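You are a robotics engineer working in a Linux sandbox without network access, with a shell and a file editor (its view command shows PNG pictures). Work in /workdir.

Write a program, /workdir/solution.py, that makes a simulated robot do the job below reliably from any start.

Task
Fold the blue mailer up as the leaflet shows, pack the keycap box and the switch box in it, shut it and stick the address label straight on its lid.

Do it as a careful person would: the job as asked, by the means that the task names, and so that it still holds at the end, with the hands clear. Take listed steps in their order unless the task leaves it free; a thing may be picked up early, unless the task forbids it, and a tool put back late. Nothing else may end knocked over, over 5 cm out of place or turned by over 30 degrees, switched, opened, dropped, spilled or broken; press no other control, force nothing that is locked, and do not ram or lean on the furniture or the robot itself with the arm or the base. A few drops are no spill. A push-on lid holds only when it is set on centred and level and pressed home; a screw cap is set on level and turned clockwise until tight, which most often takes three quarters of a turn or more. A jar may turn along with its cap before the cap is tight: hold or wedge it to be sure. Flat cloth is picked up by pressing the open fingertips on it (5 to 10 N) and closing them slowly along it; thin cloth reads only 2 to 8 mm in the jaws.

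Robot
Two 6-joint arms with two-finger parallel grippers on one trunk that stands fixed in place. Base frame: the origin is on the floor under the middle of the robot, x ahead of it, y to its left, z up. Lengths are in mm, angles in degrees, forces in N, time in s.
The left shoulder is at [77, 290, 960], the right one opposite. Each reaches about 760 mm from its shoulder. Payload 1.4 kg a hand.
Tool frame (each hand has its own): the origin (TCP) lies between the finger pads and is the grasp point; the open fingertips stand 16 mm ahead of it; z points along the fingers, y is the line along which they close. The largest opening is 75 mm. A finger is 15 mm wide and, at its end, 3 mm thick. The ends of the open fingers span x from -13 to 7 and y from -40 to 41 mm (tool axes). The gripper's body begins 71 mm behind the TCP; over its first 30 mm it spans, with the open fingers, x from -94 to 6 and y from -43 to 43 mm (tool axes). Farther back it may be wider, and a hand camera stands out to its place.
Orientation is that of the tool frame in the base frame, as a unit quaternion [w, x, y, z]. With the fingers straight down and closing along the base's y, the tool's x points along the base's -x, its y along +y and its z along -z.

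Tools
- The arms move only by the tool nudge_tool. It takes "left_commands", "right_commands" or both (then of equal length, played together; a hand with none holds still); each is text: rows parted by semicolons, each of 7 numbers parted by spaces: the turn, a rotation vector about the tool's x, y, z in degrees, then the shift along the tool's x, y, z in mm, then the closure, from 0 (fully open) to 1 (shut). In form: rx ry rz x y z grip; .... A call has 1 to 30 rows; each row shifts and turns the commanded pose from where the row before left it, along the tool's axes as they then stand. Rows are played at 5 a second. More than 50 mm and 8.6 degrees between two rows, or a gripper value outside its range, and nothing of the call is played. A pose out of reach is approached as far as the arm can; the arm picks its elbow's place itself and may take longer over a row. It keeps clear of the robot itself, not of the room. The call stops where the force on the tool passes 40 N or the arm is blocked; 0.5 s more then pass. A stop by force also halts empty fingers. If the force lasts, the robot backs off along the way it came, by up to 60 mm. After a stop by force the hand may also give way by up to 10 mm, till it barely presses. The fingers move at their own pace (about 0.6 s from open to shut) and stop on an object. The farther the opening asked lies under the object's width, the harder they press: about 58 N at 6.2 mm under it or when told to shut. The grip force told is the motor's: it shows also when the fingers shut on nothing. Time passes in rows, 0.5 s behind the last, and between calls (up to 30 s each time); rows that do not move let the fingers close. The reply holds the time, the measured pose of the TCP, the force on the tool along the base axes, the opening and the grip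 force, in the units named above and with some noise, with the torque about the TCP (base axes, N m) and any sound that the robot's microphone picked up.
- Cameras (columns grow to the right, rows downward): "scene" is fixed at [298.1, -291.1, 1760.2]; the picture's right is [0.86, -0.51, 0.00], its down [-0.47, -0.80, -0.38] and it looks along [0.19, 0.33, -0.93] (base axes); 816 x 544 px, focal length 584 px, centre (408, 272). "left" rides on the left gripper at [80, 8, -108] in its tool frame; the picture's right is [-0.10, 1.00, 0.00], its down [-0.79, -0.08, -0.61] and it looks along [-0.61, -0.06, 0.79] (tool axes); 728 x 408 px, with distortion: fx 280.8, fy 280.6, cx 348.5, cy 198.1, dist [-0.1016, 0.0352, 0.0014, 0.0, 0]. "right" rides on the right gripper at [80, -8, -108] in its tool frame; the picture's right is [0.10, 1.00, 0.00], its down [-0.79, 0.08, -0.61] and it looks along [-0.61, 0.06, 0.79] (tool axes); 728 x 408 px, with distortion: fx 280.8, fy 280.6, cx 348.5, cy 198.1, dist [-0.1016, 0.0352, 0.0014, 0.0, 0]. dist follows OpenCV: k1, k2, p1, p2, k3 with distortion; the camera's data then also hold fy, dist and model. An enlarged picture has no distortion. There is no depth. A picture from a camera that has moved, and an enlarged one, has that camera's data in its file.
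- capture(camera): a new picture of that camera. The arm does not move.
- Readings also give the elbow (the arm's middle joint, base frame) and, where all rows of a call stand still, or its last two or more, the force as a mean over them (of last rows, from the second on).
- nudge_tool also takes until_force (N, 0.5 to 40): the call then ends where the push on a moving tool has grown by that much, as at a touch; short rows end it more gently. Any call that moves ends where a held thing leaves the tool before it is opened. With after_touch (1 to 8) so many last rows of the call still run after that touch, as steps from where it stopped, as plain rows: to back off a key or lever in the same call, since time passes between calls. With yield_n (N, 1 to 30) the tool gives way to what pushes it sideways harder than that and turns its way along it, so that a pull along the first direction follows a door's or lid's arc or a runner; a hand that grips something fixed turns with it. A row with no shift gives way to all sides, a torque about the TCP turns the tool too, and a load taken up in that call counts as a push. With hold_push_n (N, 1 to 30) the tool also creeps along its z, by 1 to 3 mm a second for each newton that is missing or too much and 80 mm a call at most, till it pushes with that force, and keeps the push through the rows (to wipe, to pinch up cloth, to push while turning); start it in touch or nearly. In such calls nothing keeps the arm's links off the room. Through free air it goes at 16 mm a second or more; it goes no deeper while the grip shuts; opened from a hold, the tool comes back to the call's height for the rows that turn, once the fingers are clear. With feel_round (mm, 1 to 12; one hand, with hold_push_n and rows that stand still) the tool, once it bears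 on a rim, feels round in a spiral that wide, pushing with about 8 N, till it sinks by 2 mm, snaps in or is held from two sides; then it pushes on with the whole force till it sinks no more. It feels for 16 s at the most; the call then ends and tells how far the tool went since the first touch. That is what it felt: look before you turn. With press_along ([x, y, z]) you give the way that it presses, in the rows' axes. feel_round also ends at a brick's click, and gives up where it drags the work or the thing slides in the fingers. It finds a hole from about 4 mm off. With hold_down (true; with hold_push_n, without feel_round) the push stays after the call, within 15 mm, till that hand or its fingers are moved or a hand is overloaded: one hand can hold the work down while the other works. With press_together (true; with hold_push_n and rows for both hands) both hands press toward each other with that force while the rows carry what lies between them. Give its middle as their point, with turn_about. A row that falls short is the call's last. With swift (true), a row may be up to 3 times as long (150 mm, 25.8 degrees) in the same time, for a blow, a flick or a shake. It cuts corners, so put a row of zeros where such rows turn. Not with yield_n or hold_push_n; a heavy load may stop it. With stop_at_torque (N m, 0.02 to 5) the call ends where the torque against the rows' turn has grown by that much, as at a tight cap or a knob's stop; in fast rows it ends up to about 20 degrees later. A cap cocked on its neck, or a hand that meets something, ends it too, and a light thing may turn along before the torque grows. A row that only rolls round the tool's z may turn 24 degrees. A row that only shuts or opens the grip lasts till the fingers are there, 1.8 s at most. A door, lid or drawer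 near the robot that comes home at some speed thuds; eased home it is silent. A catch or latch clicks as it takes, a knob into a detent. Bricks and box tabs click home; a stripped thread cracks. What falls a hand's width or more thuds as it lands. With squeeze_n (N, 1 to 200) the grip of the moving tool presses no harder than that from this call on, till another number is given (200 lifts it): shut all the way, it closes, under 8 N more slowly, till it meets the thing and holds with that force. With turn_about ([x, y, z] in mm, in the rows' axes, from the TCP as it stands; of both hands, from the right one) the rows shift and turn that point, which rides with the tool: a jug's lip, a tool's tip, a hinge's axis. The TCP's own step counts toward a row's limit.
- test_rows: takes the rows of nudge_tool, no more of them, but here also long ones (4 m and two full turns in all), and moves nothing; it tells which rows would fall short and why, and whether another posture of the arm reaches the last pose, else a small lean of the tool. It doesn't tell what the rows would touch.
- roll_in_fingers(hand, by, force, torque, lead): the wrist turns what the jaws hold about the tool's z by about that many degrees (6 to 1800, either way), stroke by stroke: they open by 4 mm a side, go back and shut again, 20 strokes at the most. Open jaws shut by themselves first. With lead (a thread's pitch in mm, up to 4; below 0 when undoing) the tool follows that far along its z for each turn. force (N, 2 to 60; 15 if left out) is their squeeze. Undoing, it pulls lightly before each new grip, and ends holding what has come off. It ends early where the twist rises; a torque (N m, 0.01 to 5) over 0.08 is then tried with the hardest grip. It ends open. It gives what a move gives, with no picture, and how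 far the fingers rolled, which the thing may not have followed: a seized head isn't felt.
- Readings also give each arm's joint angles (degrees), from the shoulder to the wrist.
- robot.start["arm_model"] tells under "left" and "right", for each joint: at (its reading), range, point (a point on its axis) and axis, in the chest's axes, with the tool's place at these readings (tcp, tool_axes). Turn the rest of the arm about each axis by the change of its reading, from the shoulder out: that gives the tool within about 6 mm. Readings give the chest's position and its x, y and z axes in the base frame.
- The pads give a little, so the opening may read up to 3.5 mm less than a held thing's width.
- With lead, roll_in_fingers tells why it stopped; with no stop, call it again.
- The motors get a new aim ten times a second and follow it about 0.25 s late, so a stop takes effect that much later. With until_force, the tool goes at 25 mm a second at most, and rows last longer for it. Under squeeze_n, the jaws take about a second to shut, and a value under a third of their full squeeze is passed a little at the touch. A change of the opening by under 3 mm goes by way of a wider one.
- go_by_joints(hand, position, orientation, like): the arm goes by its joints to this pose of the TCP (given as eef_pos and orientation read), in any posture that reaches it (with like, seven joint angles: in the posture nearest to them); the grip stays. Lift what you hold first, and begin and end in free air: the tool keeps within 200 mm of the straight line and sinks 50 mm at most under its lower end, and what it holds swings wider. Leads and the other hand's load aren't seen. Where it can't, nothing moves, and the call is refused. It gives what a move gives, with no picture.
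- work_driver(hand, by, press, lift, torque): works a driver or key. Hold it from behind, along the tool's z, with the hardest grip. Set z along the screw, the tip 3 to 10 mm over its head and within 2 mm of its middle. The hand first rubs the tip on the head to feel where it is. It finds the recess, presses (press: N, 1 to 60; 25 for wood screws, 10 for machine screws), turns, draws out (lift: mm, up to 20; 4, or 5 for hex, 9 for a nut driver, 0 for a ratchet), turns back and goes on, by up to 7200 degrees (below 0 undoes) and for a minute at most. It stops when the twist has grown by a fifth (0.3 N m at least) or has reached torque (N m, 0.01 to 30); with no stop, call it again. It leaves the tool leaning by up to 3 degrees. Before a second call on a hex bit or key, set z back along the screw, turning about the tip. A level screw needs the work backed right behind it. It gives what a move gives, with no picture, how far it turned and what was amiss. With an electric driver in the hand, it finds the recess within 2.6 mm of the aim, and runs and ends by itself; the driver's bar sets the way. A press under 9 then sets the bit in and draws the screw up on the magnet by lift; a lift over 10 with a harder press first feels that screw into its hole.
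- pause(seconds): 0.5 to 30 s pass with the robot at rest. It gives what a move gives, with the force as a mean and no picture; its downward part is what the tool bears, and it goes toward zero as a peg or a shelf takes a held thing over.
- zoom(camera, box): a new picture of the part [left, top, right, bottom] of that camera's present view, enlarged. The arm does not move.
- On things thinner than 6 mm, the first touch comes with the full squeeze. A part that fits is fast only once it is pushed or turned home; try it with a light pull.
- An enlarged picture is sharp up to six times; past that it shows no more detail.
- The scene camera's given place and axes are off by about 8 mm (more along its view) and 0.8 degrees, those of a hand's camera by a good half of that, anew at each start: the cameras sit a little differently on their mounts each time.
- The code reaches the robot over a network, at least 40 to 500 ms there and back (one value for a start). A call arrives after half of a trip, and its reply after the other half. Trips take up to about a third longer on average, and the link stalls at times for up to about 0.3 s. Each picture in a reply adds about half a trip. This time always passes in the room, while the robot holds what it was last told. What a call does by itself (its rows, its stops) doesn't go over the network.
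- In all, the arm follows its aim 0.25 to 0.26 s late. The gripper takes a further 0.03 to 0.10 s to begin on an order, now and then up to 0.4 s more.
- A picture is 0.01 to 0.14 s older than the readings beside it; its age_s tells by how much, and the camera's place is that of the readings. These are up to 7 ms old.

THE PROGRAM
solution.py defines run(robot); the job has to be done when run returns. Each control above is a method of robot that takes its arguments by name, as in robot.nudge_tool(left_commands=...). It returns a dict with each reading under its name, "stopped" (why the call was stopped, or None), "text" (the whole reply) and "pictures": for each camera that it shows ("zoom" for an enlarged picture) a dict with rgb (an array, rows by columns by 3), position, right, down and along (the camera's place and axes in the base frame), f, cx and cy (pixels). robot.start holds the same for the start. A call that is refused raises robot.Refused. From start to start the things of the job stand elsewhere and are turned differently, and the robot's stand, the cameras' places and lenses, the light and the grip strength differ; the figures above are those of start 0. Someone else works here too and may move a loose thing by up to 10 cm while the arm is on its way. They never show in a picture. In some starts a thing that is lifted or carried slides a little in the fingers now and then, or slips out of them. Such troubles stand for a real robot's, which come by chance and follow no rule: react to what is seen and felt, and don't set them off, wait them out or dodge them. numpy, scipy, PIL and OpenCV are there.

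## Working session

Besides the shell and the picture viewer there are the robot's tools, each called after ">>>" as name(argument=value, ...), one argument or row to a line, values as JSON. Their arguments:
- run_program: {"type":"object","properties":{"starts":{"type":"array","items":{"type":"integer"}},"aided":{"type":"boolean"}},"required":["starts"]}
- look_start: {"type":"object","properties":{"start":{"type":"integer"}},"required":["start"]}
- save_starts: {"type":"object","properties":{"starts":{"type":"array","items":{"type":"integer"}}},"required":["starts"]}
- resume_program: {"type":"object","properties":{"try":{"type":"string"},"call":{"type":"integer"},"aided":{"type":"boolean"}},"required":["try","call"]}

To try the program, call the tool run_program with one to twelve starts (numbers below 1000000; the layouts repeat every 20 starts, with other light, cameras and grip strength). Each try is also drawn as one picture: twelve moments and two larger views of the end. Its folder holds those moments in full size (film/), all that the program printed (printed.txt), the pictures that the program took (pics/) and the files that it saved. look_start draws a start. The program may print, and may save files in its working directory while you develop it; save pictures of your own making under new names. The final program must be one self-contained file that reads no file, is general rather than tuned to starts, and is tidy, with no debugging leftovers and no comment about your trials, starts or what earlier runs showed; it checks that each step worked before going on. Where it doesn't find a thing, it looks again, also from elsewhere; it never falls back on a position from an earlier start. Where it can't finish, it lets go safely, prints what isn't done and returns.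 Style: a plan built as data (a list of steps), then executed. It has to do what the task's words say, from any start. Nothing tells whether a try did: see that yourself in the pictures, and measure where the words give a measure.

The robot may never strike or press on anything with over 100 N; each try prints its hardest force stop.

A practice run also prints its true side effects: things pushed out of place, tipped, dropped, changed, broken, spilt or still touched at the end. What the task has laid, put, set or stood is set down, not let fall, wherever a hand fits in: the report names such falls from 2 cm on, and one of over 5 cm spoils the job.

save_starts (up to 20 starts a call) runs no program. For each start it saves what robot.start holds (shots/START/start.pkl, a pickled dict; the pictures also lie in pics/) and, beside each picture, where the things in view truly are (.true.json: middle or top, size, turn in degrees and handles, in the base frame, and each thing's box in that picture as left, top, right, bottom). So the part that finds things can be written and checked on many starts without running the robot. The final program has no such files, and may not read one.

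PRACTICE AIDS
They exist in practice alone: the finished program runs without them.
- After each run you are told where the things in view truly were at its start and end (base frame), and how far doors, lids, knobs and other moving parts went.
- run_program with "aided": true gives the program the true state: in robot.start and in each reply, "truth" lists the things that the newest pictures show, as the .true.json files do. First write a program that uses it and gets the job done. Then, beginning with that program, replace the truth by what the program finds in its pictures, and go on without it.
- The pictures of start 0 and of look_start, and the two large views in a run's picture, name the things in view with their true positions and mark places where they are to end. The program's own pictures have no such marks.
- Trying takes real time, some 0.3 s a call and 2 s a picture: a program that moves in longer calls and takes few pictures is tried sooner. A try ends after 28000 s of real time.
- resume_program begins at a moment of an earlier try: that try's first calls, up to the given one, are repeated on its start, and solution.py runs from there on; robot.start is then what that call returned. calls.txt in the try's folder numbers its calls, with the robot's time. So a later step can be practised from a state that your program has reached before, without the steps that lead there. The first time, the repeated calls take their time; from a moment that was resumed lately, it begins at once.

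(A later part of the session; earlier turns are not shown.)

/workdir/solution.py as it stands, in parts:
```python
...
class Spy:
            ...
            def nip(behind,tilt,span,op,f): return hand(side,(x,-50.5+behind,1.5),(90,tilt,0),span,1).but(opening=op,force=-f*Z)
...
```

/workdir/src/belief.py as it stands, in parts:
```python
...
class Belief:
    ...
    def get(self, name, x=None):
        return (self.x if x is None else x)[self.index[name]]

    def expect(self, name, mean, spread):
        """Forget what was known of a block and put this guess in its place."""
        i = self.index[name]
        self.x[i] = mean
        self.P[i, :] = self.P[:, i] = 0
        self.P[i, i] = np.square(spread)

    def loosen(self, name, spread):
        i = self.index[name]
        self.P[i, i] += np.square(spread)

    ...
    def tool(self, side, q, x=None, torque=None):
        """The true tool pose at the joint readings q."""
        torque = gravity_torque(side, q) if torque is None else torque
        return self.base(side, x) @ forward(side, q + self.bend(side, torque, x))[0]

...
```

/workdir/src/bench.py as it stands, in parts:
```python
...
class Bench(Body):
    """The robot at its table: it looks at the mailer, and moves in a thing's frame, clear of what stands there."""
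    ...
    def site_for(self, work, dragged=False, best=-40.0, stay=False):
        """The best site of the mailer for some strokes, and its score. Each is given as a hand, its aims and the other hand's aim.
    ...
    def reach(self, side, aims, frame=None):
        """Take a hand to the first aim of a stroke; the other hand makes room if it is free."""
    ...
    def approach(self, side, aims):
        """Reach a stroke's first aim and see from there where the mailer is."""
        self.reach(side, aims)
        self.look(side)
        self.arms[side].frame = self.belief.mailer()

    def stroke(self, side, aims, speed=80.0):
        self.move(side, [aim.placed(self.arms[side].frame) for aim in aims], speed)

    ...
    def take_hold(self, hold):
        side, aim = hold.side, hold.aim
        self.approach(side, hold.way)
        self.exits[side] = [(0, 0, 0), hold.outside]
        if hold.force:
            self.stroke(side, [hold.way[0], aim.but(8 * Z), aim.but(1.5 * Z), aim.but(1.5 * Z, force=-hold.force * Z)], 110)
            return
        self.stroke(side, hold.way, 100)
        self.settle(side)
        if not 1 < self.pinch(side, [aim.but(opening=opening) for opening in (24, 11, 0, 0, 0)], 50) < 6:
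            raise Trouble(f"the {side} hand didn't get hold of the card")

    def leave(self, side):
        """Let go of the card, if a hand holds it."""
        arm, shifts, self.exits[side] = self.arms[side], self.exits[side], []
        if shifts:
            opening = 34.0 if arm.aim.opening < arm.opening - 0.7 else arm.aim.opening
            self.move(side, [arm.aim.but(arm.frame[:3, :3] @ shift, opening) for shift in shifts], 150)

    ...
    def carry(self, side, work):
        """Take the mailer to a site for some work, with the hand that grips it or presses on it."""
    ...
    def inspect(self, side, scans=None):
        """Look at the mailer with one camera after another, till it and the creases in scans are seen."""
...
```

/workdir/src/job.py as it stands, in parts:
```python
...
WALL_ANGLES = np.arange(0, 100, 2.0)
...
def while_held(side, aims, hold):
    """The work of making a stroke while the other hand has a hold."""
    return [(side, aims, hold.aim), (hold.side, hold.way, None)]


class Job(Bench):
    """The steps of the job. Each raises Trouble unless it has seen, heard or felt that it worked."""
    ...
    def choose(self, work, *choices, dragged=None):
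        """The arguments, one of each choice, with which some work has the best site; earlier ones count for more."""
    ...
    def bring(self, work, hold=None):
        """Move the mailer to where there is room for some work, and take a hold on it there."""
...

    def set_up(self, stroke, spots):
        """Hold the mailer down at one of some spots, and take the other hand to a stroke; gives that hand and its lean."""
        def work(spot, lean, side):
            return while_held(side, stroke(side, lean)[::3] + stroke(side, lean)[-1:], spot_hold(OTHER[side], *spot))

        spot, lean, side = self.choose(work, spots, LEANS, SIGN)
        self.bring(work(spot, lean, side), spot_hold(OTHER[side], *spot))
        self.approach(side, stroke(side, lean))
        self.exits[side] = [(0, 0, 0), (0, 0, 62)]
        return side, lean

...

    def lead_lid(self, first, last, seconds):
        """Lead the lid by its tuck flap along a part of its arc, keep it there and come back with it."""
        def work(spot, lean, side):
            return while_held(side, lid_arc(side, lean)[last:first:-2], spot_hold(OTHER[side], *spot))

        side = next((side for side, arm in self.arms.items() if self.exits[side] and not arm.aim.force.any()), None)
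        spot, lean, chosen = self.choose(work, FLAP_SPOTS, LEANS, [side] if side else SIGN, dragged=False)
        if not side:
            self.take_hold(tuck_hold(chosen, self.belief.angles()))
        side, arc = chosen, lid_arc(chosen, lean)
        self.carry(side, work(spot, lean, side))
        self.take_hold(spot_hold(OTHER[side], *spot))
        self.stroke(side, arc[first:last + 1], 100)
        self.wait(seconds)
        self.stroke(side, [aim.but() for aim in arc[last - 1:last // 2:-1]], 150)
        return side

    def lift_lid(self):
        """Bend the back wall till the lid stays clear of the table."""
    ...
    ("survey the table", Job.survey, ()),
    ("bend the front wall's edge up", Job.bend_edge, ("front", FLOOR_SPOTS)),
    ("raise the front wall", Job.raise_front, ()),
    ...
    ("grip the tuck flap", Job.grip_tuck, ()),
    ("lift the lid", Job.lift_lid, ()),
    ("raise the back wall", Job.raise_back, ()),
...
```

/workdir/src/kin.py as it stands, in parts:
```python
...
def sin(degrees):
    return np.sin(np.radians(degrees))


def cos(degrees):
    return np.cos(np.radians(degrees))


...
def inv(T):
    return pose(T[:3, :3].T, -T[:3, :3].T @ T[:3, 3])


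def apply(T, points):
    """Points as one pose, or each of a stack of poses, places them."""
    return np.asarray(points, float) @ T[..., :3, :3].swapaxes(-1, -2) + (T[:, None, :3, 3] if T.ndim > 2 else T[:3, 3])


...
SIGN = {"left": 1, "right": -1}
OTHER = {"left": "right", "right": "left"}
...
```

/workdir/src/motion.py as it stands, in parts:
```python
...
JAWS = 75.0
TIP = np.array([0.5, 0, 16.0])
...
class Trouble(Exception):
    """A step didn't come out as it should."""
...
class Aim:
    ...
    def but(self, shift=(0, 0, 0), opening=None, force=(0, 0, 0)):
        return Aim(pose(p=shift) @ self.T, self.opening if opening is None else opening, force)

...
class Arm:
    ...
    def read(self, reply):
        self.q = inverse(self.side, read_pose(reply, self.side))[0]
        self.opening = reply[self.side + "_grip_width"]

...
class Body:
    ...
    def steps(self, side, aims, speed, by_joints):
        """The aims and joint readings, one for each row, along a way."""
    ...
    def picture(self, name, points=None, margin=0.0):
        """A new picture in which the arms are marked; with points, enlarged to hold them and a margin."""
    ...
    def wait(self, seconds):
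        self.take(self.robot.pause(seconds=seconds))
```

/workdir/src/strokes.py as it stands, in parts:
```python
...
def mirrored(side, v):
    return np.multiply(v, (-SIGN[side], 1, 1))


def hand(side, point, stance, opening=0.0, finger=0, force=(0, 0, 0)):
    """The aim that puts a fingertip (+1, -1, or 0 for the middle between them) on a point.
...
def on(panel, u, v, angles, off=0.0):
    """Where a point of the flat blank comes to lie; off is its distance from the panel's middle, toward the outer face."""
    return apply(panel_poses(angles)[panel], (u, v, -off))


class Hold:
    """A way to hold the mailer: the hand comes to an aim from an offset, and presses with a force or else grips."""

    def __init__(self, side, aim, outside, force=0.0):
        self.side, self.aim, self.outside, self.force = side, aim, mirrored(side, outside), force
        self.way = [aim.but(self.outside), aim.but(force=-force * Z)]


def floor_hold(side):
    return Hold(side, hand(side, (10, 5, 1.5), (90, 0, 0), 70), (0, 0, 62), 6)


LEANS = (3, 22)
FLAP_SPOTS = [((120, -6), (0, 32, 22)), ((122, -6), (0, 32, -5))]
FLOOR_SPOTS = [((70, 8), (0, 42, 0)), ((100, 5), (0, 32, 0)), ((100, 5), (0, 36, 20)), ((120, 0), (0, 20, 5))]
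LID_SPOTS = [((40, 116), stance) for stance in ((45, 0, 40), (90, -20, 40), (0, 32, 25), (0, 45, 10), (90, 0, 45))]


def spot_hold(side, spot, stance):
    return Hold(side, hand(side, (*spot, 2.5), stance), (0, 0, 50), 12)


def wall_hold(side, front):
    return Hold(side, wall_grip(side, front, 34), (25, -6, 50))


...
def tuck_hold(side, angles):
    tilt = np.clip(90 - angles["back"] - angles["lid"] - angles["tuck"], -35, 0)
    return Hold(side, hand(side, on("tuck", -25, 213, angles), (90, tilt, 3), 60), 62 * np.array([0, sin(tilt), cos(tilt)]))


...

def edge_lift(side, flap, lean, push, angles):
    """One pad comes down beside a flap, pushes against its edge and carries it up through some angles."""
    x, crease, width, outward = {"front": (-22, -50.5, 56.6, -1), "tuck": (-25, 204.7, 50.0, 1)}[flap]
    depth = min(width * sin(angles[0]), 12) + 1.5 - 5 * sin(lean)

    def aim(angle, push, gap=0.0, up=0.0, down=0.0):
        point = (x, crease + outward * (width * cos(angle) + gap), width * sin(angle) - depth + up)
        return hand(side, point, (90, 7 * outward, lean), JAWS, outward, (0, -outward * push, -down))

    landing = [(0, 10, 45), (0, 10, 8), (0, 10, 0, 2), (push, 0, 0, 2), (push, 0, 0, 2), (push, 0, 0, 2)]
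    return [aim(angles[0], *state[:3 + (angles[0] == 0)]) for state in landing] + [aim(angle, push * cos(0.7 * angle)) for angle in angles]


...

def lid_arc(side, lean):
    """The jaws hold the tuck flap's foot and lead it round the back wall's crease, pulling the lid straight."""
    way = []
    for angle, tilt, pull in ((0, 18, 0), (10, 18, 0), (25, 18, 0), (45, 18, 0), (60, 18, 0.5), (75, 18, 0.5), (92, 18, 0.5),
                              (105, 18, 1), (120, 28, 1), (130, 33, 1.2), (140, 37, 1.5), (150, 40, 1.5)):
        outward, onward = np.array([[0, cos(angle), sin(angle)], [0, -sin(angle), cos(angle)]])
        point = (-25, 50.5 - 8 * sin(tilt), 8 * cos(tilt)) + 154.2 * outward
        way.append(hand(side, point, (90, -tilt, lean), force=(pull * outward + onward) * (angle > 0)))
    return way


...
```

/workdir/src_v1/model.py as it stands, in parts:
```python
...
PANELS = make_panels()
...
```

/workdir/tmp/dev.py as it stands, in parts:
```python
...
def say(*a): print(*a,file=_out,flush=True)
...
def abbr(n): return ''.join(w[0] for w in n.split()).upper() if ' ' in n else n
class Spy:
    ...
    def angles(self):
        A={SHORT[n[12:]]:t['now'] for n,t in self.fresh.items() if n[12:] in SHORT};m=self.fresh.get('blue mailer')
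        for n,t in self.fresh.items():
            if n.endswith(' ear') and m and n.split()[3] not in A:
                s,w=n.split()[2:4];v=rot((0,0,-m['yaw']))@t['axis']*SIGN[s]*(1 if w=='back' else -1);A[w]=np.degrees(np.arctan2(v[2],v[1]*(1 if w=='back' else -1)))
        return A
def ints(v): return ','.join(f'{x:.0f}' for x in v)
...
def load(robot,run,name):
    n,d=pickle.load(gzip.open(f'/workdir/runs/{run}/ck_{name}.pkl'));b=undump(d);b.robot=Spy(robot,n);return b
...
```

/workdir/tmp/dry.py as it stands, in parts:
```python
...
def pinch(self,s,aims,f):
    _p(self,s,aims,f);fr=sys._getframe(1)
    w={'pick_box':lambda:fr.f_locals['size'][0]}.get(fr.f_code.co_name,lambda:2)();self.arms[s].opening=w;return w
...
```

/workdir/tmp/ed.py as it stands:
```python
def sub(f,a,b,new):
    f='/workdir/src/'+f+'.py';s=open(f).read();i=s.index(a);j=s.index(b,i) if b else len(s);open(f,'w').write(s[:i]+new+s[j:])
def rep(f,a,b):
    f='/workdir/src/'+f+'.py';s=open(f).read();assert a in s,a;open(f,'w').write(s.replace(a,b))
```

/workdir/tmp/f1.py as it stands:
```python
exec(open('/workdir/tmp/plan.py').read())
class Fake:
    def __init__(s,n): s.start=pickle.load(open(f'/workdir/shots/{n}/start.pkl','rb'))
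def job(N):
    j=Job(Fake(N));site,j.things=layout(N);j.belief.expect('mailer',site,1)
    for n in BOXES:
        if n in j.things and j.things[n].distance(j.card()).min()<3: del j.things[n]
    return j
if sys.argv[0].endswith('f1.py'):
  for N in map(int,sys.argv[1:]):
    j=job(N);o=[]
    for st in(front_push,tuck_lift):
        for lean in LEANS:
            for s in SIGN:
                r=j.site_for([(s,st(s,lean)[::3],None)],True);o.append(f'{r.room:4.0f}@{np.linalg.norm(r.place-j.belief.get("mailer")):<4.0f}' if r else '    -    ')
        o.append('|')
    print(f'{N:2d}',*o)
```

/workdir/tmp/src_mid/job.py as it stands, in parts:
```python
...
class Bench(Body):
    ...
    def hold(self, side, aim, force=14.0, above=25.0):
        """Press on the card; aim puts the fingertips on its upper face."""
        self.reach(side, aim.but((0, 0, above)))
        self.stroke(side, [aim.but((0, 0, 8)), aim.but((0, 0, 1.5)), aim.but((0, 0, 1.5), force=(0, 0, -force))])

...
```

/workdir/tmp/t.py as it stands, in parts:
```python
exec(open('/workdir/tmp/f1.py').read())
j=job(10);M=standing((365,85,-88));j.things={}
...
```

```bash
cd /workdir; cat > tmp/e.py <<'E'
exec(open('/workdir/tmp/ed.py').read())
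sub('strokes','FLOOR_SPOTS =','def spot_hold','''FLOOR_SPOTS = [((100, 5), (0, 32, 0)), ((60, 12), (15, 50, 8)), ((100, 5), (0, 40, 20)), ((120, 0), (0, 20, 5))]


''')
sub('strokes','def edge_lift','def lid_arc','''def nip(side, flap, x, tilt, opening=0.0, force=13.0):
    """One fingertip presses on the card behind a flap's crease, the other is beyond its edge; the hand tilts about the first."""
    inward, behind = {"front": (1, 12), "tuck": (-1, 14)}[flap]
    point = (x, PANELS[flap][1][1] + inward * behind, 1.5)
    return hand(side, point, (90, inward * tilt, 0), opening or 64, inward).but(opening=opening, force=-force * Z)


def nip_landing(side, flap, x):
    down = nip(side, flap, x, -3, JAWS)
    return [down.but(z * Z) for z in (55, 6, 1)] + [down, down]


def front_push(side, lean, now):
    """One finger comes down before the front wall's raised edge and pushes it up and over."""
    def at_edge(angle, push, gap=0.0, up=0.0):
        height = 56.6 * sin(angle) - min(56.6 * sin(now) + (angle - now) / 12, 14)
        return hand(side, (-22, -50.5 - 56.6 * cos(angle) - gap, height + 5 * sin(lean) + up), (90, -9, lean), JAWS, -1, (0, push, 0))

    way = [at_edge(now, 0, 10, 45), at_edge(now, 0, 10), at_edge(now, 2.5), at_edge(now, 2.5)]
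    way += [at_edge(angle, 2.5 * cos(0.7 * angle)) for angle in np.linspace(now, max(now, 60), 4)]
    return way + [hand(side, on("front", -22, -94, {"front": angle}, 1.5), (90, -8 - angle / 10, lean), opening, -1,
                       force * np.array([0, sin(angle), cos(angle)]))
                  for angle, opening, force in ((80, 50, 2), (95, 36, 2), (115, 24, 2), (135, 24, 2), (155, 24, 4.5))]


''')
sub('job','    def set_up','    def lead_lid','''    def bend_flap(self, flap, enough, tilts):
        """Nip a flap between its edge and its crease and lever it up, a little higher each time."""
        def work(tilt, x, side):
            return [(side, nip_landing(side, flap, x)[::3] + [nip(side, flap, x, tilt)], None)]

        for count in range(8):
            if self.angle(flap) > enough:
                return
            if not count or self.site_for(work(tilt, x, side), stay=True).room < -3:
                tilt, x, side = self.choose(work, tilts, (25, -25), SIGN)
                self.bring(work(tilt, x, side))
                self.approach(side, nip_landing(side, flap, x))
            landing, top = nip_landing(side, flap, x), min(tilt, 21 + 3 * self.angle(flap))
            self.reach(side, landing)
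            self.exits[side] = [(0, 0, 0), (0, 0, 55)]
            self.stroke(side, landing, 100)
            self.pinch(side, [nip(side, flap, x, t) for t in [-3] * 6 + list(np.linspace(0, top, 11)) + [top] * 10], 12)
            self.stroke(side, [nip(side, flap, x, top, JAWS), nip(side, flap, x, top / 2, JAWS, 0).but(5 * Z, JAWS), landing[0]], 150)
            self.exits[side] = []
            self.belief.loosen(flap, 10)
            self.inspect(side, {flap: WALL_ANGLES})
        raise Trouble("the flap doesn't stay up")

    def raise_front(self):
        """Push the front wall in as far as it goes, so that it springs back to upright."""
        def work(spot, lean, side):
            return while_held(side, front_push(side, lean, now)[::2], spot_hold(OTHER[side], *spot))

        now = self.angle("front")
        spot, lean, side = self.choose(work, FLOOR_SPOTS, LEANS, SIGN)
        way = front_push(side, lean, now)
        self.bring(work(spot, lean, side), spot_hold(OTHER[side], *spot))
        self.approach(side, way)
        self.belief.expect("front", 82, 6)
        self.stroke(side, way, 50)
        self.wait(6)
        self.stroke(side, [way[-5].but(-4 * Y), way[-5].but((0, -20, 45))], 300)
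        self.leave(OTHER[side])
        self.inspect(side, {"front": WALL_ANGLES})
        if self.angle("front") < 79:
            raise Trouble("the front wall leans out")

''')
sub('job','''    ("bend the front wall's''','''    ("lift the lid''','''    ("bend the front wall's edge up", Job.bend_flap, ("front", 11, (22, 18))),
    ("raise the front wall", Job.raise_front, ()),
    ("stand the tuck flap up", Job.bend_flap, ("tuck", 48, (40, 30))),
''')
E
python3 tmp/e.py; cat > tmp/r.py <<'E'

def run(robot):
    b=load(robot,'077_start10',4)
    steps(b,4,9)
E
./mk tmp/r.py; python3 - <<'E'
s=open('/workdir/tmp/f1.py').read()
s=s[:s.index("    for st in")]+'''    for tilt in(22,18):
        for x in (25,-25):
            for s in SIGN:
                r=j.site_for([(s,nip_landing(s,'front',x)[::3]+[nip(s,'front',x,tilt)],None)],True);o.append(f'{r.room:4.0f}@{np.linalg.norm(r.place-j.belief.get("mailer")):<4.0f}' if r else '    -    ')
        o.append('|')
    print(f'{N:2d}',*o)
'''
open('/workdir/tmp/f1.py','w').write(s)
E
python3 tmp/f1.py $(seq 0 19)
```

```text
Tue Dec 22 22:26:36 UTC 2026
 0   16@32      8@63     16@32     -0@83   |   16@32     11@63     16@32     -0@83   |
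 1   16@60      4@44     16@60     -8@34   |   16@60     11@44     16@60     -8@34   |
 2  -12@73    -19@84     -4@73    -26@71   |  -12@73    -19@84     -4@73    -26@71   |
 3   16@14      7@58     16@14      3@65   |   16@14     14@51     16@14      8@51   |
 4   13@49     11@26     16@0      -3@46   |   13@49     11@26     16@0      -3@46   |
 5   16@61     15@0       6@94     13@0    |   16@53     16@0      12@82     16@0    |
 6    8@31     -7@31     16@16    -18@97   |    8@31      1@46     16@16    -16@35   |
 7   16@0       5@14     12@0     -22@45   |   16@0       9@0      12@0     -16@36   |
 8   16@41     13@21      2@59     -7@64   |   16@41     13@21      2@59     -7@64   |
 9    4@27      4@27      6@7       4@39   |    4@27      4@27      6@7       4@39   |
10   16@53     12@32     16@32      5@28   |   16@53     14@53     16@32      9@28   |
11   16@0      16@0      15@0      13@17   |   16@0      16@0      16@0      16@0    |
12   16@52     16@98     16@66     13@124  |   16@19     16@84     16@49     16@124  |
13    9@58     11@43      2@58     11@43   |    9@58     11@43      2@58     11@43   |
14    9@68     14@53      9@68      5@42   |    9@68     14@53      9@68      8@42   |
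15   -9@12    -14@32     -2@0     -18@86   |   -9@12    -14@32     -2@0     -18@86   |
16   16@0      16@51     16@26     16@62   |   16@0      16@17     14@0      16@38   |
17   16@34     16@13     15@55     16@47   |   16@13     16@13     16@34     16@13   |
18   16@14     16@33     16@0      15@63   |   16@14     16@46     16@0      16@84   |
19    8@24      3@23     13@11    -18@42   |    8@24      3@23     13@11    -15@30   |
```

>>> resume_program(
  try="077_start10",
  call=33,
  aided=true,
)

```text
start 10: the program ran to its end; ended at 152 s after 48 calls; force stops 0; side effects: none; picture: runs/091_start10/film.png
truly, at the start (base frame, mm): blue mailer middle [302.0, 50.0, 741.0], turned -88.0 degrees; keycap box middle [575.0, 260.0, 748.0], turned -105.0 degrees; blue mailer inside top [306.0, 50.0, 743.0], turned -88.0 degrees; switch box middle [386.0, -183.0, 748.0], turned -41.0 degrees; address label middle [466.0, -133.0, 815.0], turned -86.0 degrees; blue mailer left back ear middle [377.0, 151.0, 741.0], turned to 0.0 degrees (shut 90.0, open 0.0); blue mailer left wall top middle [298.0, 191.0, 741.0], turned to -0.0 degrees (shut 90.0, open 0.0); blue mailer left outer wall middle [299.0, 159.0, 741.0], turned to -0.0 degrees (shut 90.0, open 0.0); blue mailer left inner wall middle [297.0, 222.0, 741.0], turned to -0.0 degrees (shut 90.0, open 0.0); blue mailer right inner wall middle [307.0, -121.0, 741.0], turned to -0.0 degrees (shut 90.0, open 0.0); blue mailer right wall top middle [306.0, -90.0, 741.0], turned to -0.0 degrees (shut 90.0, open 0.0); label feeder middle [509.0, -130.0, 777.0], turned -86.0 degrees; blue mailer left lid wing middle [456.0, 145.0, 741.0], turned to 0.0 degrees (shut 90.0, open 0.0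); blue mailer right outer wall middle [305.0, -59.0, 741.0], turned to -0.0 degrees (shut 90.0, open 0.0); blue mailer right back ear middle [383.0, -46.0, 741.0], turned to 0.0 degrees (shut 90.0, open 0.0); blue mailer left front ear middle [222.0, 147.0, 741.0], turned to -0.0 degrees (shut 90.0, open 0.0)
truly, at the end (base frame, mm): blue mailer middle [374.0, 75.0, 742.0], turned -79.0 degrees; keycap box middle [575.0, 260.0, 748.0], turned -105.0 degrees; blue mailer inside top [378.0, 76.0, 743.0], turned -79.0 degrees; switch box middle [386.0, -183.0, 748.0], turned -41.0 degrees; address label middle [466.0, -133.0, 815.0], turned -86.0 degrees; blue mailer front wall middle [298.0, 60.0, 750.0], turned to 18.4 degrees (shut 90.0, open 0.0); blue mailer left front ear middle [280.0, 158.0, 750.0], turned to 0.0 degrees (shut 90.0, open 0.0); blue mailer right front ear middle [318.0, -36.0, 750.0], turned to 0.1 degrees (shut 90.0, open 0.0); blue mailer left outer wall middle [353.0, 182.0, 742.0], turned to -0.0 degrees (shut 90.0, open 0.0); blue mailer right outer wall middle [395.0, -31.0, 742.0], turned to 0.1 degrees (shut 90.0, open 0.0); blue mailer back wall middle [452.0, 91.0, 742.0], turned to -0.0 degrees (shut 90.0, open 0.0); blue mailer left wall top middle [346.0, 214.0, 742.0], turned to 0.5 degrees (shut 90.0, open 0.0); blue mailer left back ear middle [431.0, 188.0, 742.0], turned to 1.3 degrees (shut 90.0, open 0.0); blue mailer right wall top middle [401.0, -63.0, 742.0], turned to -0.1 degrees (shut 90.0, open 0.0); blue mailer left inner wall middle [340.0, 244.0, 742.0], turned to -0.0 degrees (shut 90.0, open 0.0); blue mailer right back ear middle [469.0, -6.0, 742.0], turned to 0.2 degrees (shut 90.0, open 0.0)
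truly, parts that move: blue mailer left back ear turns from 90 (shut) to 0 (open) degrees: 0 at the start, 0 to 1.4 on the way, 1.3 at the end; blue mailer left wall top turns from 90 (shut) to 0 (open) degrees: -0 at the start, -0 to 0.5 on the way, 0.5 at the end; blue mailer left outer wall turns from 90 (shut) to 0 (open) degrees: -0 at the start, -0 to 0.3 on the way, -0 at the end; blue mailer left inner wall turns from 90 (shut) to 0 (open) degrees: -0 at the start, -0 to -0 on the way, -0 at the end; blue mailer right inner wall turns from 90 (shut) to 0 (open) degrees: -0 at the start, -0 to -0 on the way, -0 at the end; blue mailer right wall top turns from 90 (shut) to 0 (open) degrees: -0 at the start, -0.1 to -0 on the way, -0.1 at the end; blue mailer left lid wing turns from 90 (shut) to 0 (open) degrees: 0 at the start, 0 to 1.3 on the way, 1.3 at the end; blue mailer right outer wall turns from 90 (shut) to 0 (open) degrees: -0 at the start, -0.5 to 0.1 on the way, 0.1 at the end
```

```bash
cd /workdir; ./show 4
```

```text
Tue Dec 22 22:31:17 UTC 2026
=== runs/091_start10
## 4 bend the front wall's edge up call 33 t 0 cpu 1
   chose (22,25,'left')
  35 l 80/123 307,54,-88 err 4,-0,-0 
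   site 350,85,-88 16
  38 s 202/226 334,76,-90 err 5,4,0 
   site 350,85,-90 16
  40 s 197/219 342,81,-90 err 5,3,-0 
  43 l 113/121 341,81,-90 err 4,3,-0 
     left pinch 46 aim -25,-68,13 is -22,-61,3 lag [-0.3  2.1  0.3 -4.6 -0.2 -1.1] w 16.6 F -5,2,10
  48 l 112/123 338,80,-90 err 3,2,-0 front=3/4
     left pinch 51 aim -25,-68,13 is -21,-59,2 lag [-0.2  1.9  0.4 -4.3  0.1 -1. ] w 6.8 F -2,1,8
  53 l 110/121 339,79,-90 err 3,3,-0 
     left pinch 56 aim -25,-68,13 is -27,-73,11 lag [-0.8  2.5  0.1 -7.7  0.4 -1.9] w 53.5 F -6,2,12
  58 l 108/119 342,78,-91 err 3,2,-1 front=10/11
     left pinch 61 aim -25,-68,13 is -24,-71,10 lag [-0.7  2.6  0.3 -7.4  0.7 -1.8] w 52.9 F -5,1,11
  63 l 107/119 346,78,-91 err 3,2,0 front=14/15
## 5 raise the front wall call 63 t 113.1 cpu 3
   chose (((100,5),(0,32,0)),22,'right')
  65 l 131/152 347,80,-90 err 4,4,1 
  68 r 99/114 346,80,-90 err 3,5,-0 
  73 r UNSEEN 31/198 346,80,-90 err -28,5,-11 front=82/18
  75 s UNSEEN 17/301 346,80,-90 err -28,5,-11 front=82/18
  78 s 226/340 378,79,-79 err 4,4,0 front=76/19
  80 r 187/352 377,79,-79 err 3,4,0 front=20/18
TROUBLE 5 Trouble('the front wall leans out') ['raise_front:raise Trouble("the front wall leans out"']
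  81 peek failed 377,79,-79 err 3,4,0 
```

```bash
cd /workdir; cat >> tmp/dev.py <<'E'
def trace(b,side,l,*names):
    b.picture(side);m=b.robot.fresh.get('blue mailer',dict(centre=[0]*3,yaw=0,tilt=0));a=b.arms[side];M=inv(a.frame);w=a.opening;A=b.robot.angles()
    say('  ',b.robot.n,l,'aim',ints(apply(M@a.aim.T,TIP)),'is',ints(apply(M@b.tool(side),TIP)),'w',w,*[f'{abbr(n)}={A.get(n,-99):.0f}' for n in names],ints(m['centre']),m['yaw'],m['tilt'])
def stepwise(test,*names):
    st=Bench.stroke
    def st2(b,side,aims,speed=80.):
        if test(side,aims,speed):
            for i,a in enumerate(aims): st(b,side,[a],speed);trace(b,side,i,*names)
        else: st(b,side,aims,speed)
    Bench.stroke=st2
E
cat > tmp/r.py <<'E'

def run(robot):
    b=load(robot,'091_start10',5);stepwise(lambda s,a,v:v==50,'front')
    steps(b,5,9)
E
./mk tmp/r.py
```

```text
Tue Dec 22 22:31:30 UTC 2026
```

>>> resume_program(
  try="091_start10",
  call=63,
  aided=true,
)

```text
start 10: the program ran to its end; ended at 169 s after 43 calls; force stops 0; side effects: none; picture: runs/092_start10/film.png
truly, at the start (base frame, mm): blue mailer middle [302.0, 50.0, 741.0], turned -88.0 degrees; keycap box middle [575.0, 260.0, 748.0], turned -105.0 degrees; blue mailer inside top [306.0, 50.0, 743.0], turned -88.0 degrees; switch box middle [386.0, -183.0, 748.0], turned -41.0 degrees; address label middle [466.0, -133.0, 815.0], turned -86.0 degrees; blue mailer left back ear middle [377.0, 151.0, 741.0], turned to 0.0 degrees (shut 90.0, open 0.0); blue mailer left wall top middle [298.0, 191.0, 741.0], turned to -0.0 degrees (shut 90.0, open 0.0); blue mailer left outer wall middle [299.0, 159.0, 741.0], turned to -0.0 degrees (shut 90.0, open 0.0); blue mailer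 left inner wall middle [297.0, 222.0, 741.0], turned to -0.0 degrees (shut 90.0, open 0.0); blue mailer right inner wall middle [307.0, -121.0, 741.0], turned to -0.0 degrees (shut 90.0, open 0.0); blue mailer right wall top middle [306.0, -90.0, 741.0], turned to -0.0 degrees (shut 90.0, open 0.0); label feeder middle [509.0, -130.0, 777.0], turned -86.0 degrees; blue mailer left lid wing middle [456.0, 145.0, 741.0], turned to 0.0 degrees (shut 90.0, open 0.0); blue mailer right outer wall middle [305.0, -59.0, 741.0], turned to -0.0 degrees (shut 90.0, open 0.0); blue mailer right back ear middle [383.0, -46.0, 741.0], turned to 0.0 degrees (shut 90.0, open 0.0); blue mailer left front ear middle [222.0, 147.0, 741.0], turned to -0.0 degrees (shut 90.0, open 0.0)
truly, at the end (base frame, mm): blue mailer middle [374.0, 77.0, 742.0], turned -79.0 degrees; keycap box middle [575.0, 260.0, 748.0], turned -105.0 degrees; blue mailer inside top [378.0, 78.0, 743.0], turned -79.0 degrees; switch box middle [386.0, -183.0, 748.0], turned -41.0 degrees; address label middle [466.0, -133.0, 815.0], turned -86.0 degrees; blue mailer front wall middle [301.0, 63.0, 755.0], turned to 29.8 degrees (shut 90.0, open 0.0); blue mailer left front ear middle [283.0, 160.0, 755.0], turned to 0.8 degrees (shut 90.0, open 0.0); blue mailer right front ear middle [321.0, -34.0, 755.0], turned to 0.1 degrees (shut 90.0, open 0.0); blue mailer left outer wall middle [353.0, 184.0, 741.0], turned to -0.0 degrees (shut 90.0, open 0.0); blue mailer back wall middle [452.0, 93.0, 742.0], turned to 0.0 degrees (shut 90.0, open 0.0); blue mailer right outer wall middle [395.0, -30.0, 742.0], turned to 0.0 degrees (shut 90.0, open 0.0); blue mailer left wall top middle [347.0, 216.0, 742.0],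 turned to 0.2 degrees (shut 90.0, open 0.0); blue mailer left back ear middle [432.0, 189.0, 742.0], turned to 1.3 degrees (shut 90.0, open 0.0); blue mailer right wall top middle [401.0, -61.0, 742.0], turned to -0.1 degrees (shut 90.0, open 0.0); blue mailer left inner wall middle [341.0, 246.0, 742.0], turned to -0.0 degrees (shut 90.0, open 0.0); blue mailer right back ear middle [470.0, -5.0, 742.0], turned to 0.2 degrees (shut 90.0, open 0.0)
truly, parts that move: blue mailer left back ear turns from 90 (shut) to 0 (open) degrees: 0 at the start, 0 to 3.8 on the way, 1.3 at the end; blue mailer left wall top turns from 90 (shut) to 0 (open) degrees: -0 at the start, -0 to 0.2 on the way, 0.2 at the end; blue mailer left outer wall turns from 90 (shut) to 0 (open) degrees: -0 at the start, -0 to 4.2 on the way, -0 at the end; blue mailer left inner wall turns from 90 (shut) to 0 (open) degrees: -0 at the start, -0 to -0 on the way, -0 at the end; blue mailer right inner wall turns from 90 (shut) to 0 (open) degrees: -0 at the start, -0 to -0 on the way, -0 at the end; blue mailer right wall top turns from 90 (shut) to 0 (open) degrees: -0 at the start, -0.1 to -0 on the way, -0.1 at the end; blue mailer left lid wing turns from 90 (shut) to 0 (open) degrees: 0 at the start, 0 to 2 on the way, 1.3 at the end; blue mailer right outer wall turns from 90 (shut) to 0 (open) degrees: -0 at the start, -0.5 to 0.1 on the way, 0 at the end
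```

```bash
cd /workdir; ./show 5
```

```text
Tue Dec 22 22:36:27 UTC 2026
=== runs/092_start10
## 5 raise the front wall call 63 t 0 cpu 1
   chose (((100,5),(0,32,0)),22,'right')
  65 l 130/150 347,80,-91 err 4,4,0 
  68 r 101/116 346,80,-91 err 3,5,-1 
   70 0 aim -22,-78,53 is -24,-82,51 w 75.2 front=15 343,75,741 -90.0 0
   72 1 aim -22,-78,8 is -23,-83,7 w 75.2 front=15 343,75,741 -90.0 0
   74 2 aim -22,-68,8 is -20,-63,9 w 75.2 front=15 344,75,741 -90.0 0
   76 3 aim -22,-68,8 is -20,-63,9 w 75.2 front=15 344,75,741 -90.0 0
   78 4 aim -22,-68,8 is -20,-63,9 w 75.2 front=15 344,75,741 -90.0 0
   80 5 aim -22,-63,21 is -21,-61,17 w 75.2 front=23 344,75,742 -90.0 0
   82 6 aim -22,-54,33 is -20,-56,26 w 75.2 front=31 345,75,744 -90.0 2
   84 7 aim -22,-42,43 is -16,-49,33 w 75.2 front=36 351,74,747 -88.0 4
   86 8 aim -22,-35,49 is -10,-49,38 w 50.4 front=41 360,74,745 -84.0 2
   88 9 aim -22,-31,49 is -9,-50,36 w 36.5 front=46 362,74,741 -83.0 0
   90 10 aim -22,-22,44 is -9,-44,34 w 23.9 front=56 367,75,741 -81.0 0
   92 11 aim -22,-10,36 is -11,-38,31 w 24.5 front=59 368,75,741 -81.0 0
   94 12 aim -22,-1,25 is -7,-48,12 w 25.2 front=33 375,78,741 -79.0 0
  98 r UNSEEN 25/212 346,80,-91 err -28,3,-12 front=82/30
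  100 s UNSEEN 74/280 346,80,-91 err -28,3,-12 front=82/30
  103 s 222/386 378,81,-79 err 4,4,0 front=82/30
  105 r 188/338 378,80,-79 err 4,3,0 front=32/30
TROUBLE 5 Trouble('the front wall leans out') ['raise_front:raise Trouble("the front wall leans out"']
  106 peek failed 378,80,-79 err 4,3,0 
```

```bash
cd /workdir; cat > tmp/e.py <<'E'
exec(open('/workdir/tmp/ed.py').read())
sub('strokes','class Hold','def wall_hold','''class Hold:
    """A way to hold the mailer: the hand comes to an aim from an offset, and presses with a force or else grips."""

    def __init__(self, side, aim, outside, force=0.0, brace=0.0):
        self.side, self.aim, self.outside, self.force = side, aim, mirrored(side, outside), force
        self.way = [aim.but(self.outside), aim.but(force=(0, -brace, -force))]


def floor_hold(side):
    return Hold(side, hand(side, (10, 5, 1.5), (90, 0, 0), 70), (0, 0, 62), 6)


def braced_hold(side, stance):
    return Hold(side, hand(side, (60, 22, 2.5), stance), (0, 0, 50), 13, 3)


def flap_hold(side, stance):
    return Hold(side, hand(side, (122, -6, 2.5), stance), (0, 0, 50), 12)


''')
sub('strokes','def front_push','def lid_arc','''def front_push(side, lean, now):
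    """One finger comes down before the front wall's raised edge and pushes it up and over."""
    def at_edge(angle, force=(0, 0, 0), gap=0.0, up=0.0):
        height = 56.6 * sin(angle) - min(56.6 * sin(now), 14)
        return hand(side, (-22, -50.5 - 56.6 * cos(angle) - gap, height + 5 * sin(lean) + up), (90, -9, lean), JAWS, -1, force)

    way = [at_edge(now, gap=10, up=45), at_edge(now, gap=10)] + [at_edge(now, (0, 3.5, 0))] * 2
    way += [at_edge(angle, (0, 4, 0.5)) for angle in np.linspace(now, max(now, 60), 4)]
    return way + [hand(side, on("front", -22, -94, {"front": angle}, 1.5), (90, -8 - angle / 10, lean), opening, -1,
                       force * np.array([0, sin(angle), cos(angle)]))
                  for angle, opening, force in ((80, 50, 3.5), (95, 36, 3.5), (115, 24, 3.5), (135, 24, 3.5), (155, 24, 4.5))]


''')
rep('bench','aim.but(1.5 * Z, force=-hold.force * Z)]','aim.but(1.5 * Z, force=-hold.force * Z), aim.but(1.5 * Z, force=hold.way[1].force)]')
rep('job','''        def work(spot, lean, side):
            return while_held(side, front_push(side, lean, now)[::2], spot_hold(OTHER[side], *spot))''','''        def work(stance, lean, side):
            return while_held(side, front_push(side, lean, now)[::2], braced_hold(OTHER[side], stance))''')
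rep('job','spot, lean, side = self.choose(work, FLOOR_SPOTS, LEANS, SIGN)','stance, lean, side = self.choose(work, ((15, 48, 5), (0, 36, -5)), (16, 28), SIGN)')
rep('job','self.bring(work(spot, lean, side), spot_hold(OTHER[side], *spot))','self.bring(work(stance, lean, side), braced_hold(OTHER[side], stance))')
sub('job','    def lead_lid','        self.stroke(side, arc[first','''    def lead_lid(self, first, last, seconds):
        """Lead the lid by its tuck flap along a part of its arc, keep it there and come back with it."""
        def work(stance, lean, side):
            return while_held(side, lid_arc(side, lean)[last:first:-2], flap_hold(OTHER[side], stance))

        def gripping(side):
            return [(side, tuck_hold(side, self.belief.angles()).way, None)]

        side = next((side for side, arm in self.arms.items() if self.exits[side] and not arm.aim.force.any()), None)
        if not side:
            side, = self.choose(gripping, SIGN)
            self.bring([], tuck_hold(side, self.belief.angles()))
            self.belief.expect("tuck", 90 - self.angle("back") / 2, 5)
        stance, lean, _ = self.choose(work, ((0, 32, 22), (0, 32, -5)), (3, 18), [side], dragged=False)
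        arc = lid_arc(side, lean)
        self.carry(side, work(stance, lean, side))
        self.take_hold(flap_hold(OTHER[side], stance))
''')
E
python3 tmp/e.py; ./mk tmp/r.py
```

```text
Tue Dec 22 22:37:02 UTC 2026
```

>>> resume_program(
  try="091_start10",
  call=63,
  aided=true,
)

```text
start 10: the program ran to its end; ended at 158 s after 36 calls; force stops 0; side effects: none; picture: runs/093_start10/film.png
truly, at the start (base frame, mm): blue mailer middle [302.0, 50.0, 741.0], turned -88.0 degrees; keycap box middle [575.0, 260.0, 748.0], turned -105.0 degrees; blue mailer inside top [306.0, 50.0, 743.0], turned -88.0 degrees; switch box middle [386.0, -183.0, 748.0], turned -41.0 degrees; address label middle [466.0, -133.0, 815.0], turned -86.0 degrees; blue mailer left back ear middle [377.0, 151.0, 741.0], turned to 0.0 degrees (shut 90.0, open 0.0); blue mailer left wall top middle [298.0, 191.0, 741.0], turned to -0.0 degrees (shut 90.0, open 0.0); blue mailer left outer wall middle [299.0, 159.0, 741.0], turned to -0.0 degrees (shut 90.0, open 0.0); blue mailer left inner wall middle [297.0, 222.0, 741.0], turned to -0.0 degrees (shut 90.0, open 0.0); blue mailer right inner wall middle [307.0, -121.0, 741.0], turned to -0.0 degrees (shut 90.0, open 0.0); blue mailer right wall top middle [306.0, -90.0, 741.0], turned to -0.0 degrees (shut 90.0, open 0.0); label feeder middle [509.0, -130.0, 777.0], turned -86.0 degrees; blue mailer left lid wing middle [456.0, 145.0, 741.0], turned to 0.0 degrees (shut 90.0, open 0.0); blue mailer right outer wall middle [305.0, -59.0, 741.0], turned to -0.0 degrees (shut 90.0, open 0.0); blue mailer right back ear middle [383.0, -46.0, 741.0], turned to 0.0 degrees (shut 90.0, open 0.0); blue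 mailer left front ear middle [222.0, 147.0, 741.0], turned to -0.0 degrees (shut 90.0, open 0.0)
truly, at the end (base frame, mm): blue mailer middle [346.0, 75.0, 742.0], turned -89.0 degrees; keycap box middle [575.0, 260.0, 748.0], turned -105.0 degrees; blue mailer inside top [350.0, 75.0, 743.0], turned -89.0 degrees; switch box middle [386.0, -183.0, 748.0], turned -41.0 degrees; address label middle [466.0, -133.0, 815.0], turned -86.0 degrees; blue mailer left outer wall middle [343.0, 184.0, 742.0], turned to 0.1 degrees (shut 90.0, open 0.0); blue mailer front wall middle [291.0, 74.0, 770.0], turned to 81.8 degrees (shut 90.0, open 0.0); blue mailer left back ear middle [421.0, 176.0, 742.0], turned to 0.2 degrees (shut 90.0, open 0.0); blue mailer left front ear middle [289.0, 173.0, 768.0], turned to -0.7 degrees (shut 90.0, open 0.0); blue mailer left wall top middle [343.0, 216.0, 742.0], turned to 0.0 degrees (shut 90.0, open 0.0); blue mailer back wall middle [425.0, 77.0, 742.0], turned to 0.1 degrees (shut 90.0, open 0.0); blue mailer left inner wall middle [342.0, 247.0, 742.0], turned to -0.0 degrees (shut 90.0, open 0.0); blue mailer right front ear middle [293.0, -25.0, 768.0], turned to -0.7 degrees (shut 90.0, open 0.0); blue mailer left lid wing middle [500.0, 168.0, 742.0], turned to 0.1 degrees (shut 90.0, open 0.0); blue mailer lid middle [502.0, 79.0, 742.0], turned to -0.0 degrees (shut 90.0, open 0.0); blue mailer right outer wall middle [348.0, -34.0, 742.0], turned to 0.0 degrees (shut 90.0, open 0.0)
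truly, parts that move: blue mailer left back ear turns from 90 (shut) to 0 (open) degrees: 0 at the start, 0 to 0.2 on the way, 0.2 at the end; blue mailer left wall top turns from 90 (shut) to 0 (open) degrees: -0 at the start, -0 to -0 on the way, 0 at the end; blue mailer left outer wall turns from 90 (shut) to 0 (open) degrees: -0 at the start, -0 to 0.2 on the way, 0.1 at the end; blue mailer left inner wall turns from 90 (shut) to 0 (open) degrees: -0 at the start, -0 to -0 on the way, -0 at the end; blue mailer right inner wall turns from 90 (shut) to 0 (open) degrees: -0 at the start, -0 to -0 on the way, -0 at the end; blue mailer right wall top turns from 90 (shut) to 0 (open) degrees: -0 at the start, -0.1 to -0 on the way, -0.1 at the end; blue mailer left lid wing turns from 90 (shut) to 0 (open) degrees: 0 at the start, 0 to 0.1 on the way, 0.1 at the end; blue mailer right outer wall turns from 90 (shut) to 0 (open) degrees: -0 at the start, -0 to 0.1 on the way, 0 at the end
```

```bash
cd /workdir; ./show 5
```

```text
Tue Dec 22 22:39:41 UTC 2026
=== runs/093_start10
## 5 raise the front wall call 63 t 0 cpu 1
   chose ((15,48,5),16,'right')
  65 l 94/110 347,79,-91 err 4,3,0 
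  68 r 84/103 346,79,-91 err 3,3,0 
   70 0 aim -22,-78,52 is -23,-82,50 w 75.2 front=15 343,76,741 -91.0 0
   72 1 aim -22,-78,7 is -23,-82,7 w 75.2 front=15 343,76,741 -91.0 0
   74 2 aim -22,-68,7 is -20,-64,9 w 75.2 front=15 343,76,741 -90.0 0
   76 3 aim -22,-68,7 is -20,-64,9 w 75.2 front=15 343,76,741 -90.0 0
   78 4 aim -22,-68,7 is -20,-63,9 w 75.2 front=16 343,76,741 -90.0 0
   80 5 aim -22,-63,21 is -19,-60,19 w 75.2 front=25 343,76,741 -90.0 0
   82 6 aim -22,-54,34 is -19,-54,29 w 75.2 front=36 343,76,741 -90.0 0
   84 7 aim -22,-42,43 is -19,-45,38 w 75.2 front=50 344,76,741 -90.0 0
   86 8 aim -22,-35,49 is -20,-35,50 w 50.3 front=75 344,76,741 -90.0 0
   88 9 aim -22,-31,49 is -19,-34,49 w 36.7 front=84 344,76,741 -90.0 0
   90 10 aim -22,-22,44 is -17,-25,45 w 23.6 front=104 346,75,741 -89.0 0
   92 11 aim -22,-10,36 is -18,-14,35 w 23.6 front=127 346,75,741 -89.0 0
   94 12 aim -22,-1,25 is -18,-9,29 w 23.7 front=138 346,75,741 -89.0 0
  98 r 135/166 353,83,-89 err 7,8,0 front=77/82
TROUBLE 5 Trouble('the front wall leans out') ['raise_front:raise Trouble("the front wall leans out"']
  99 peek failed 353,83,-89 err 7,8,0 front=77/82
```

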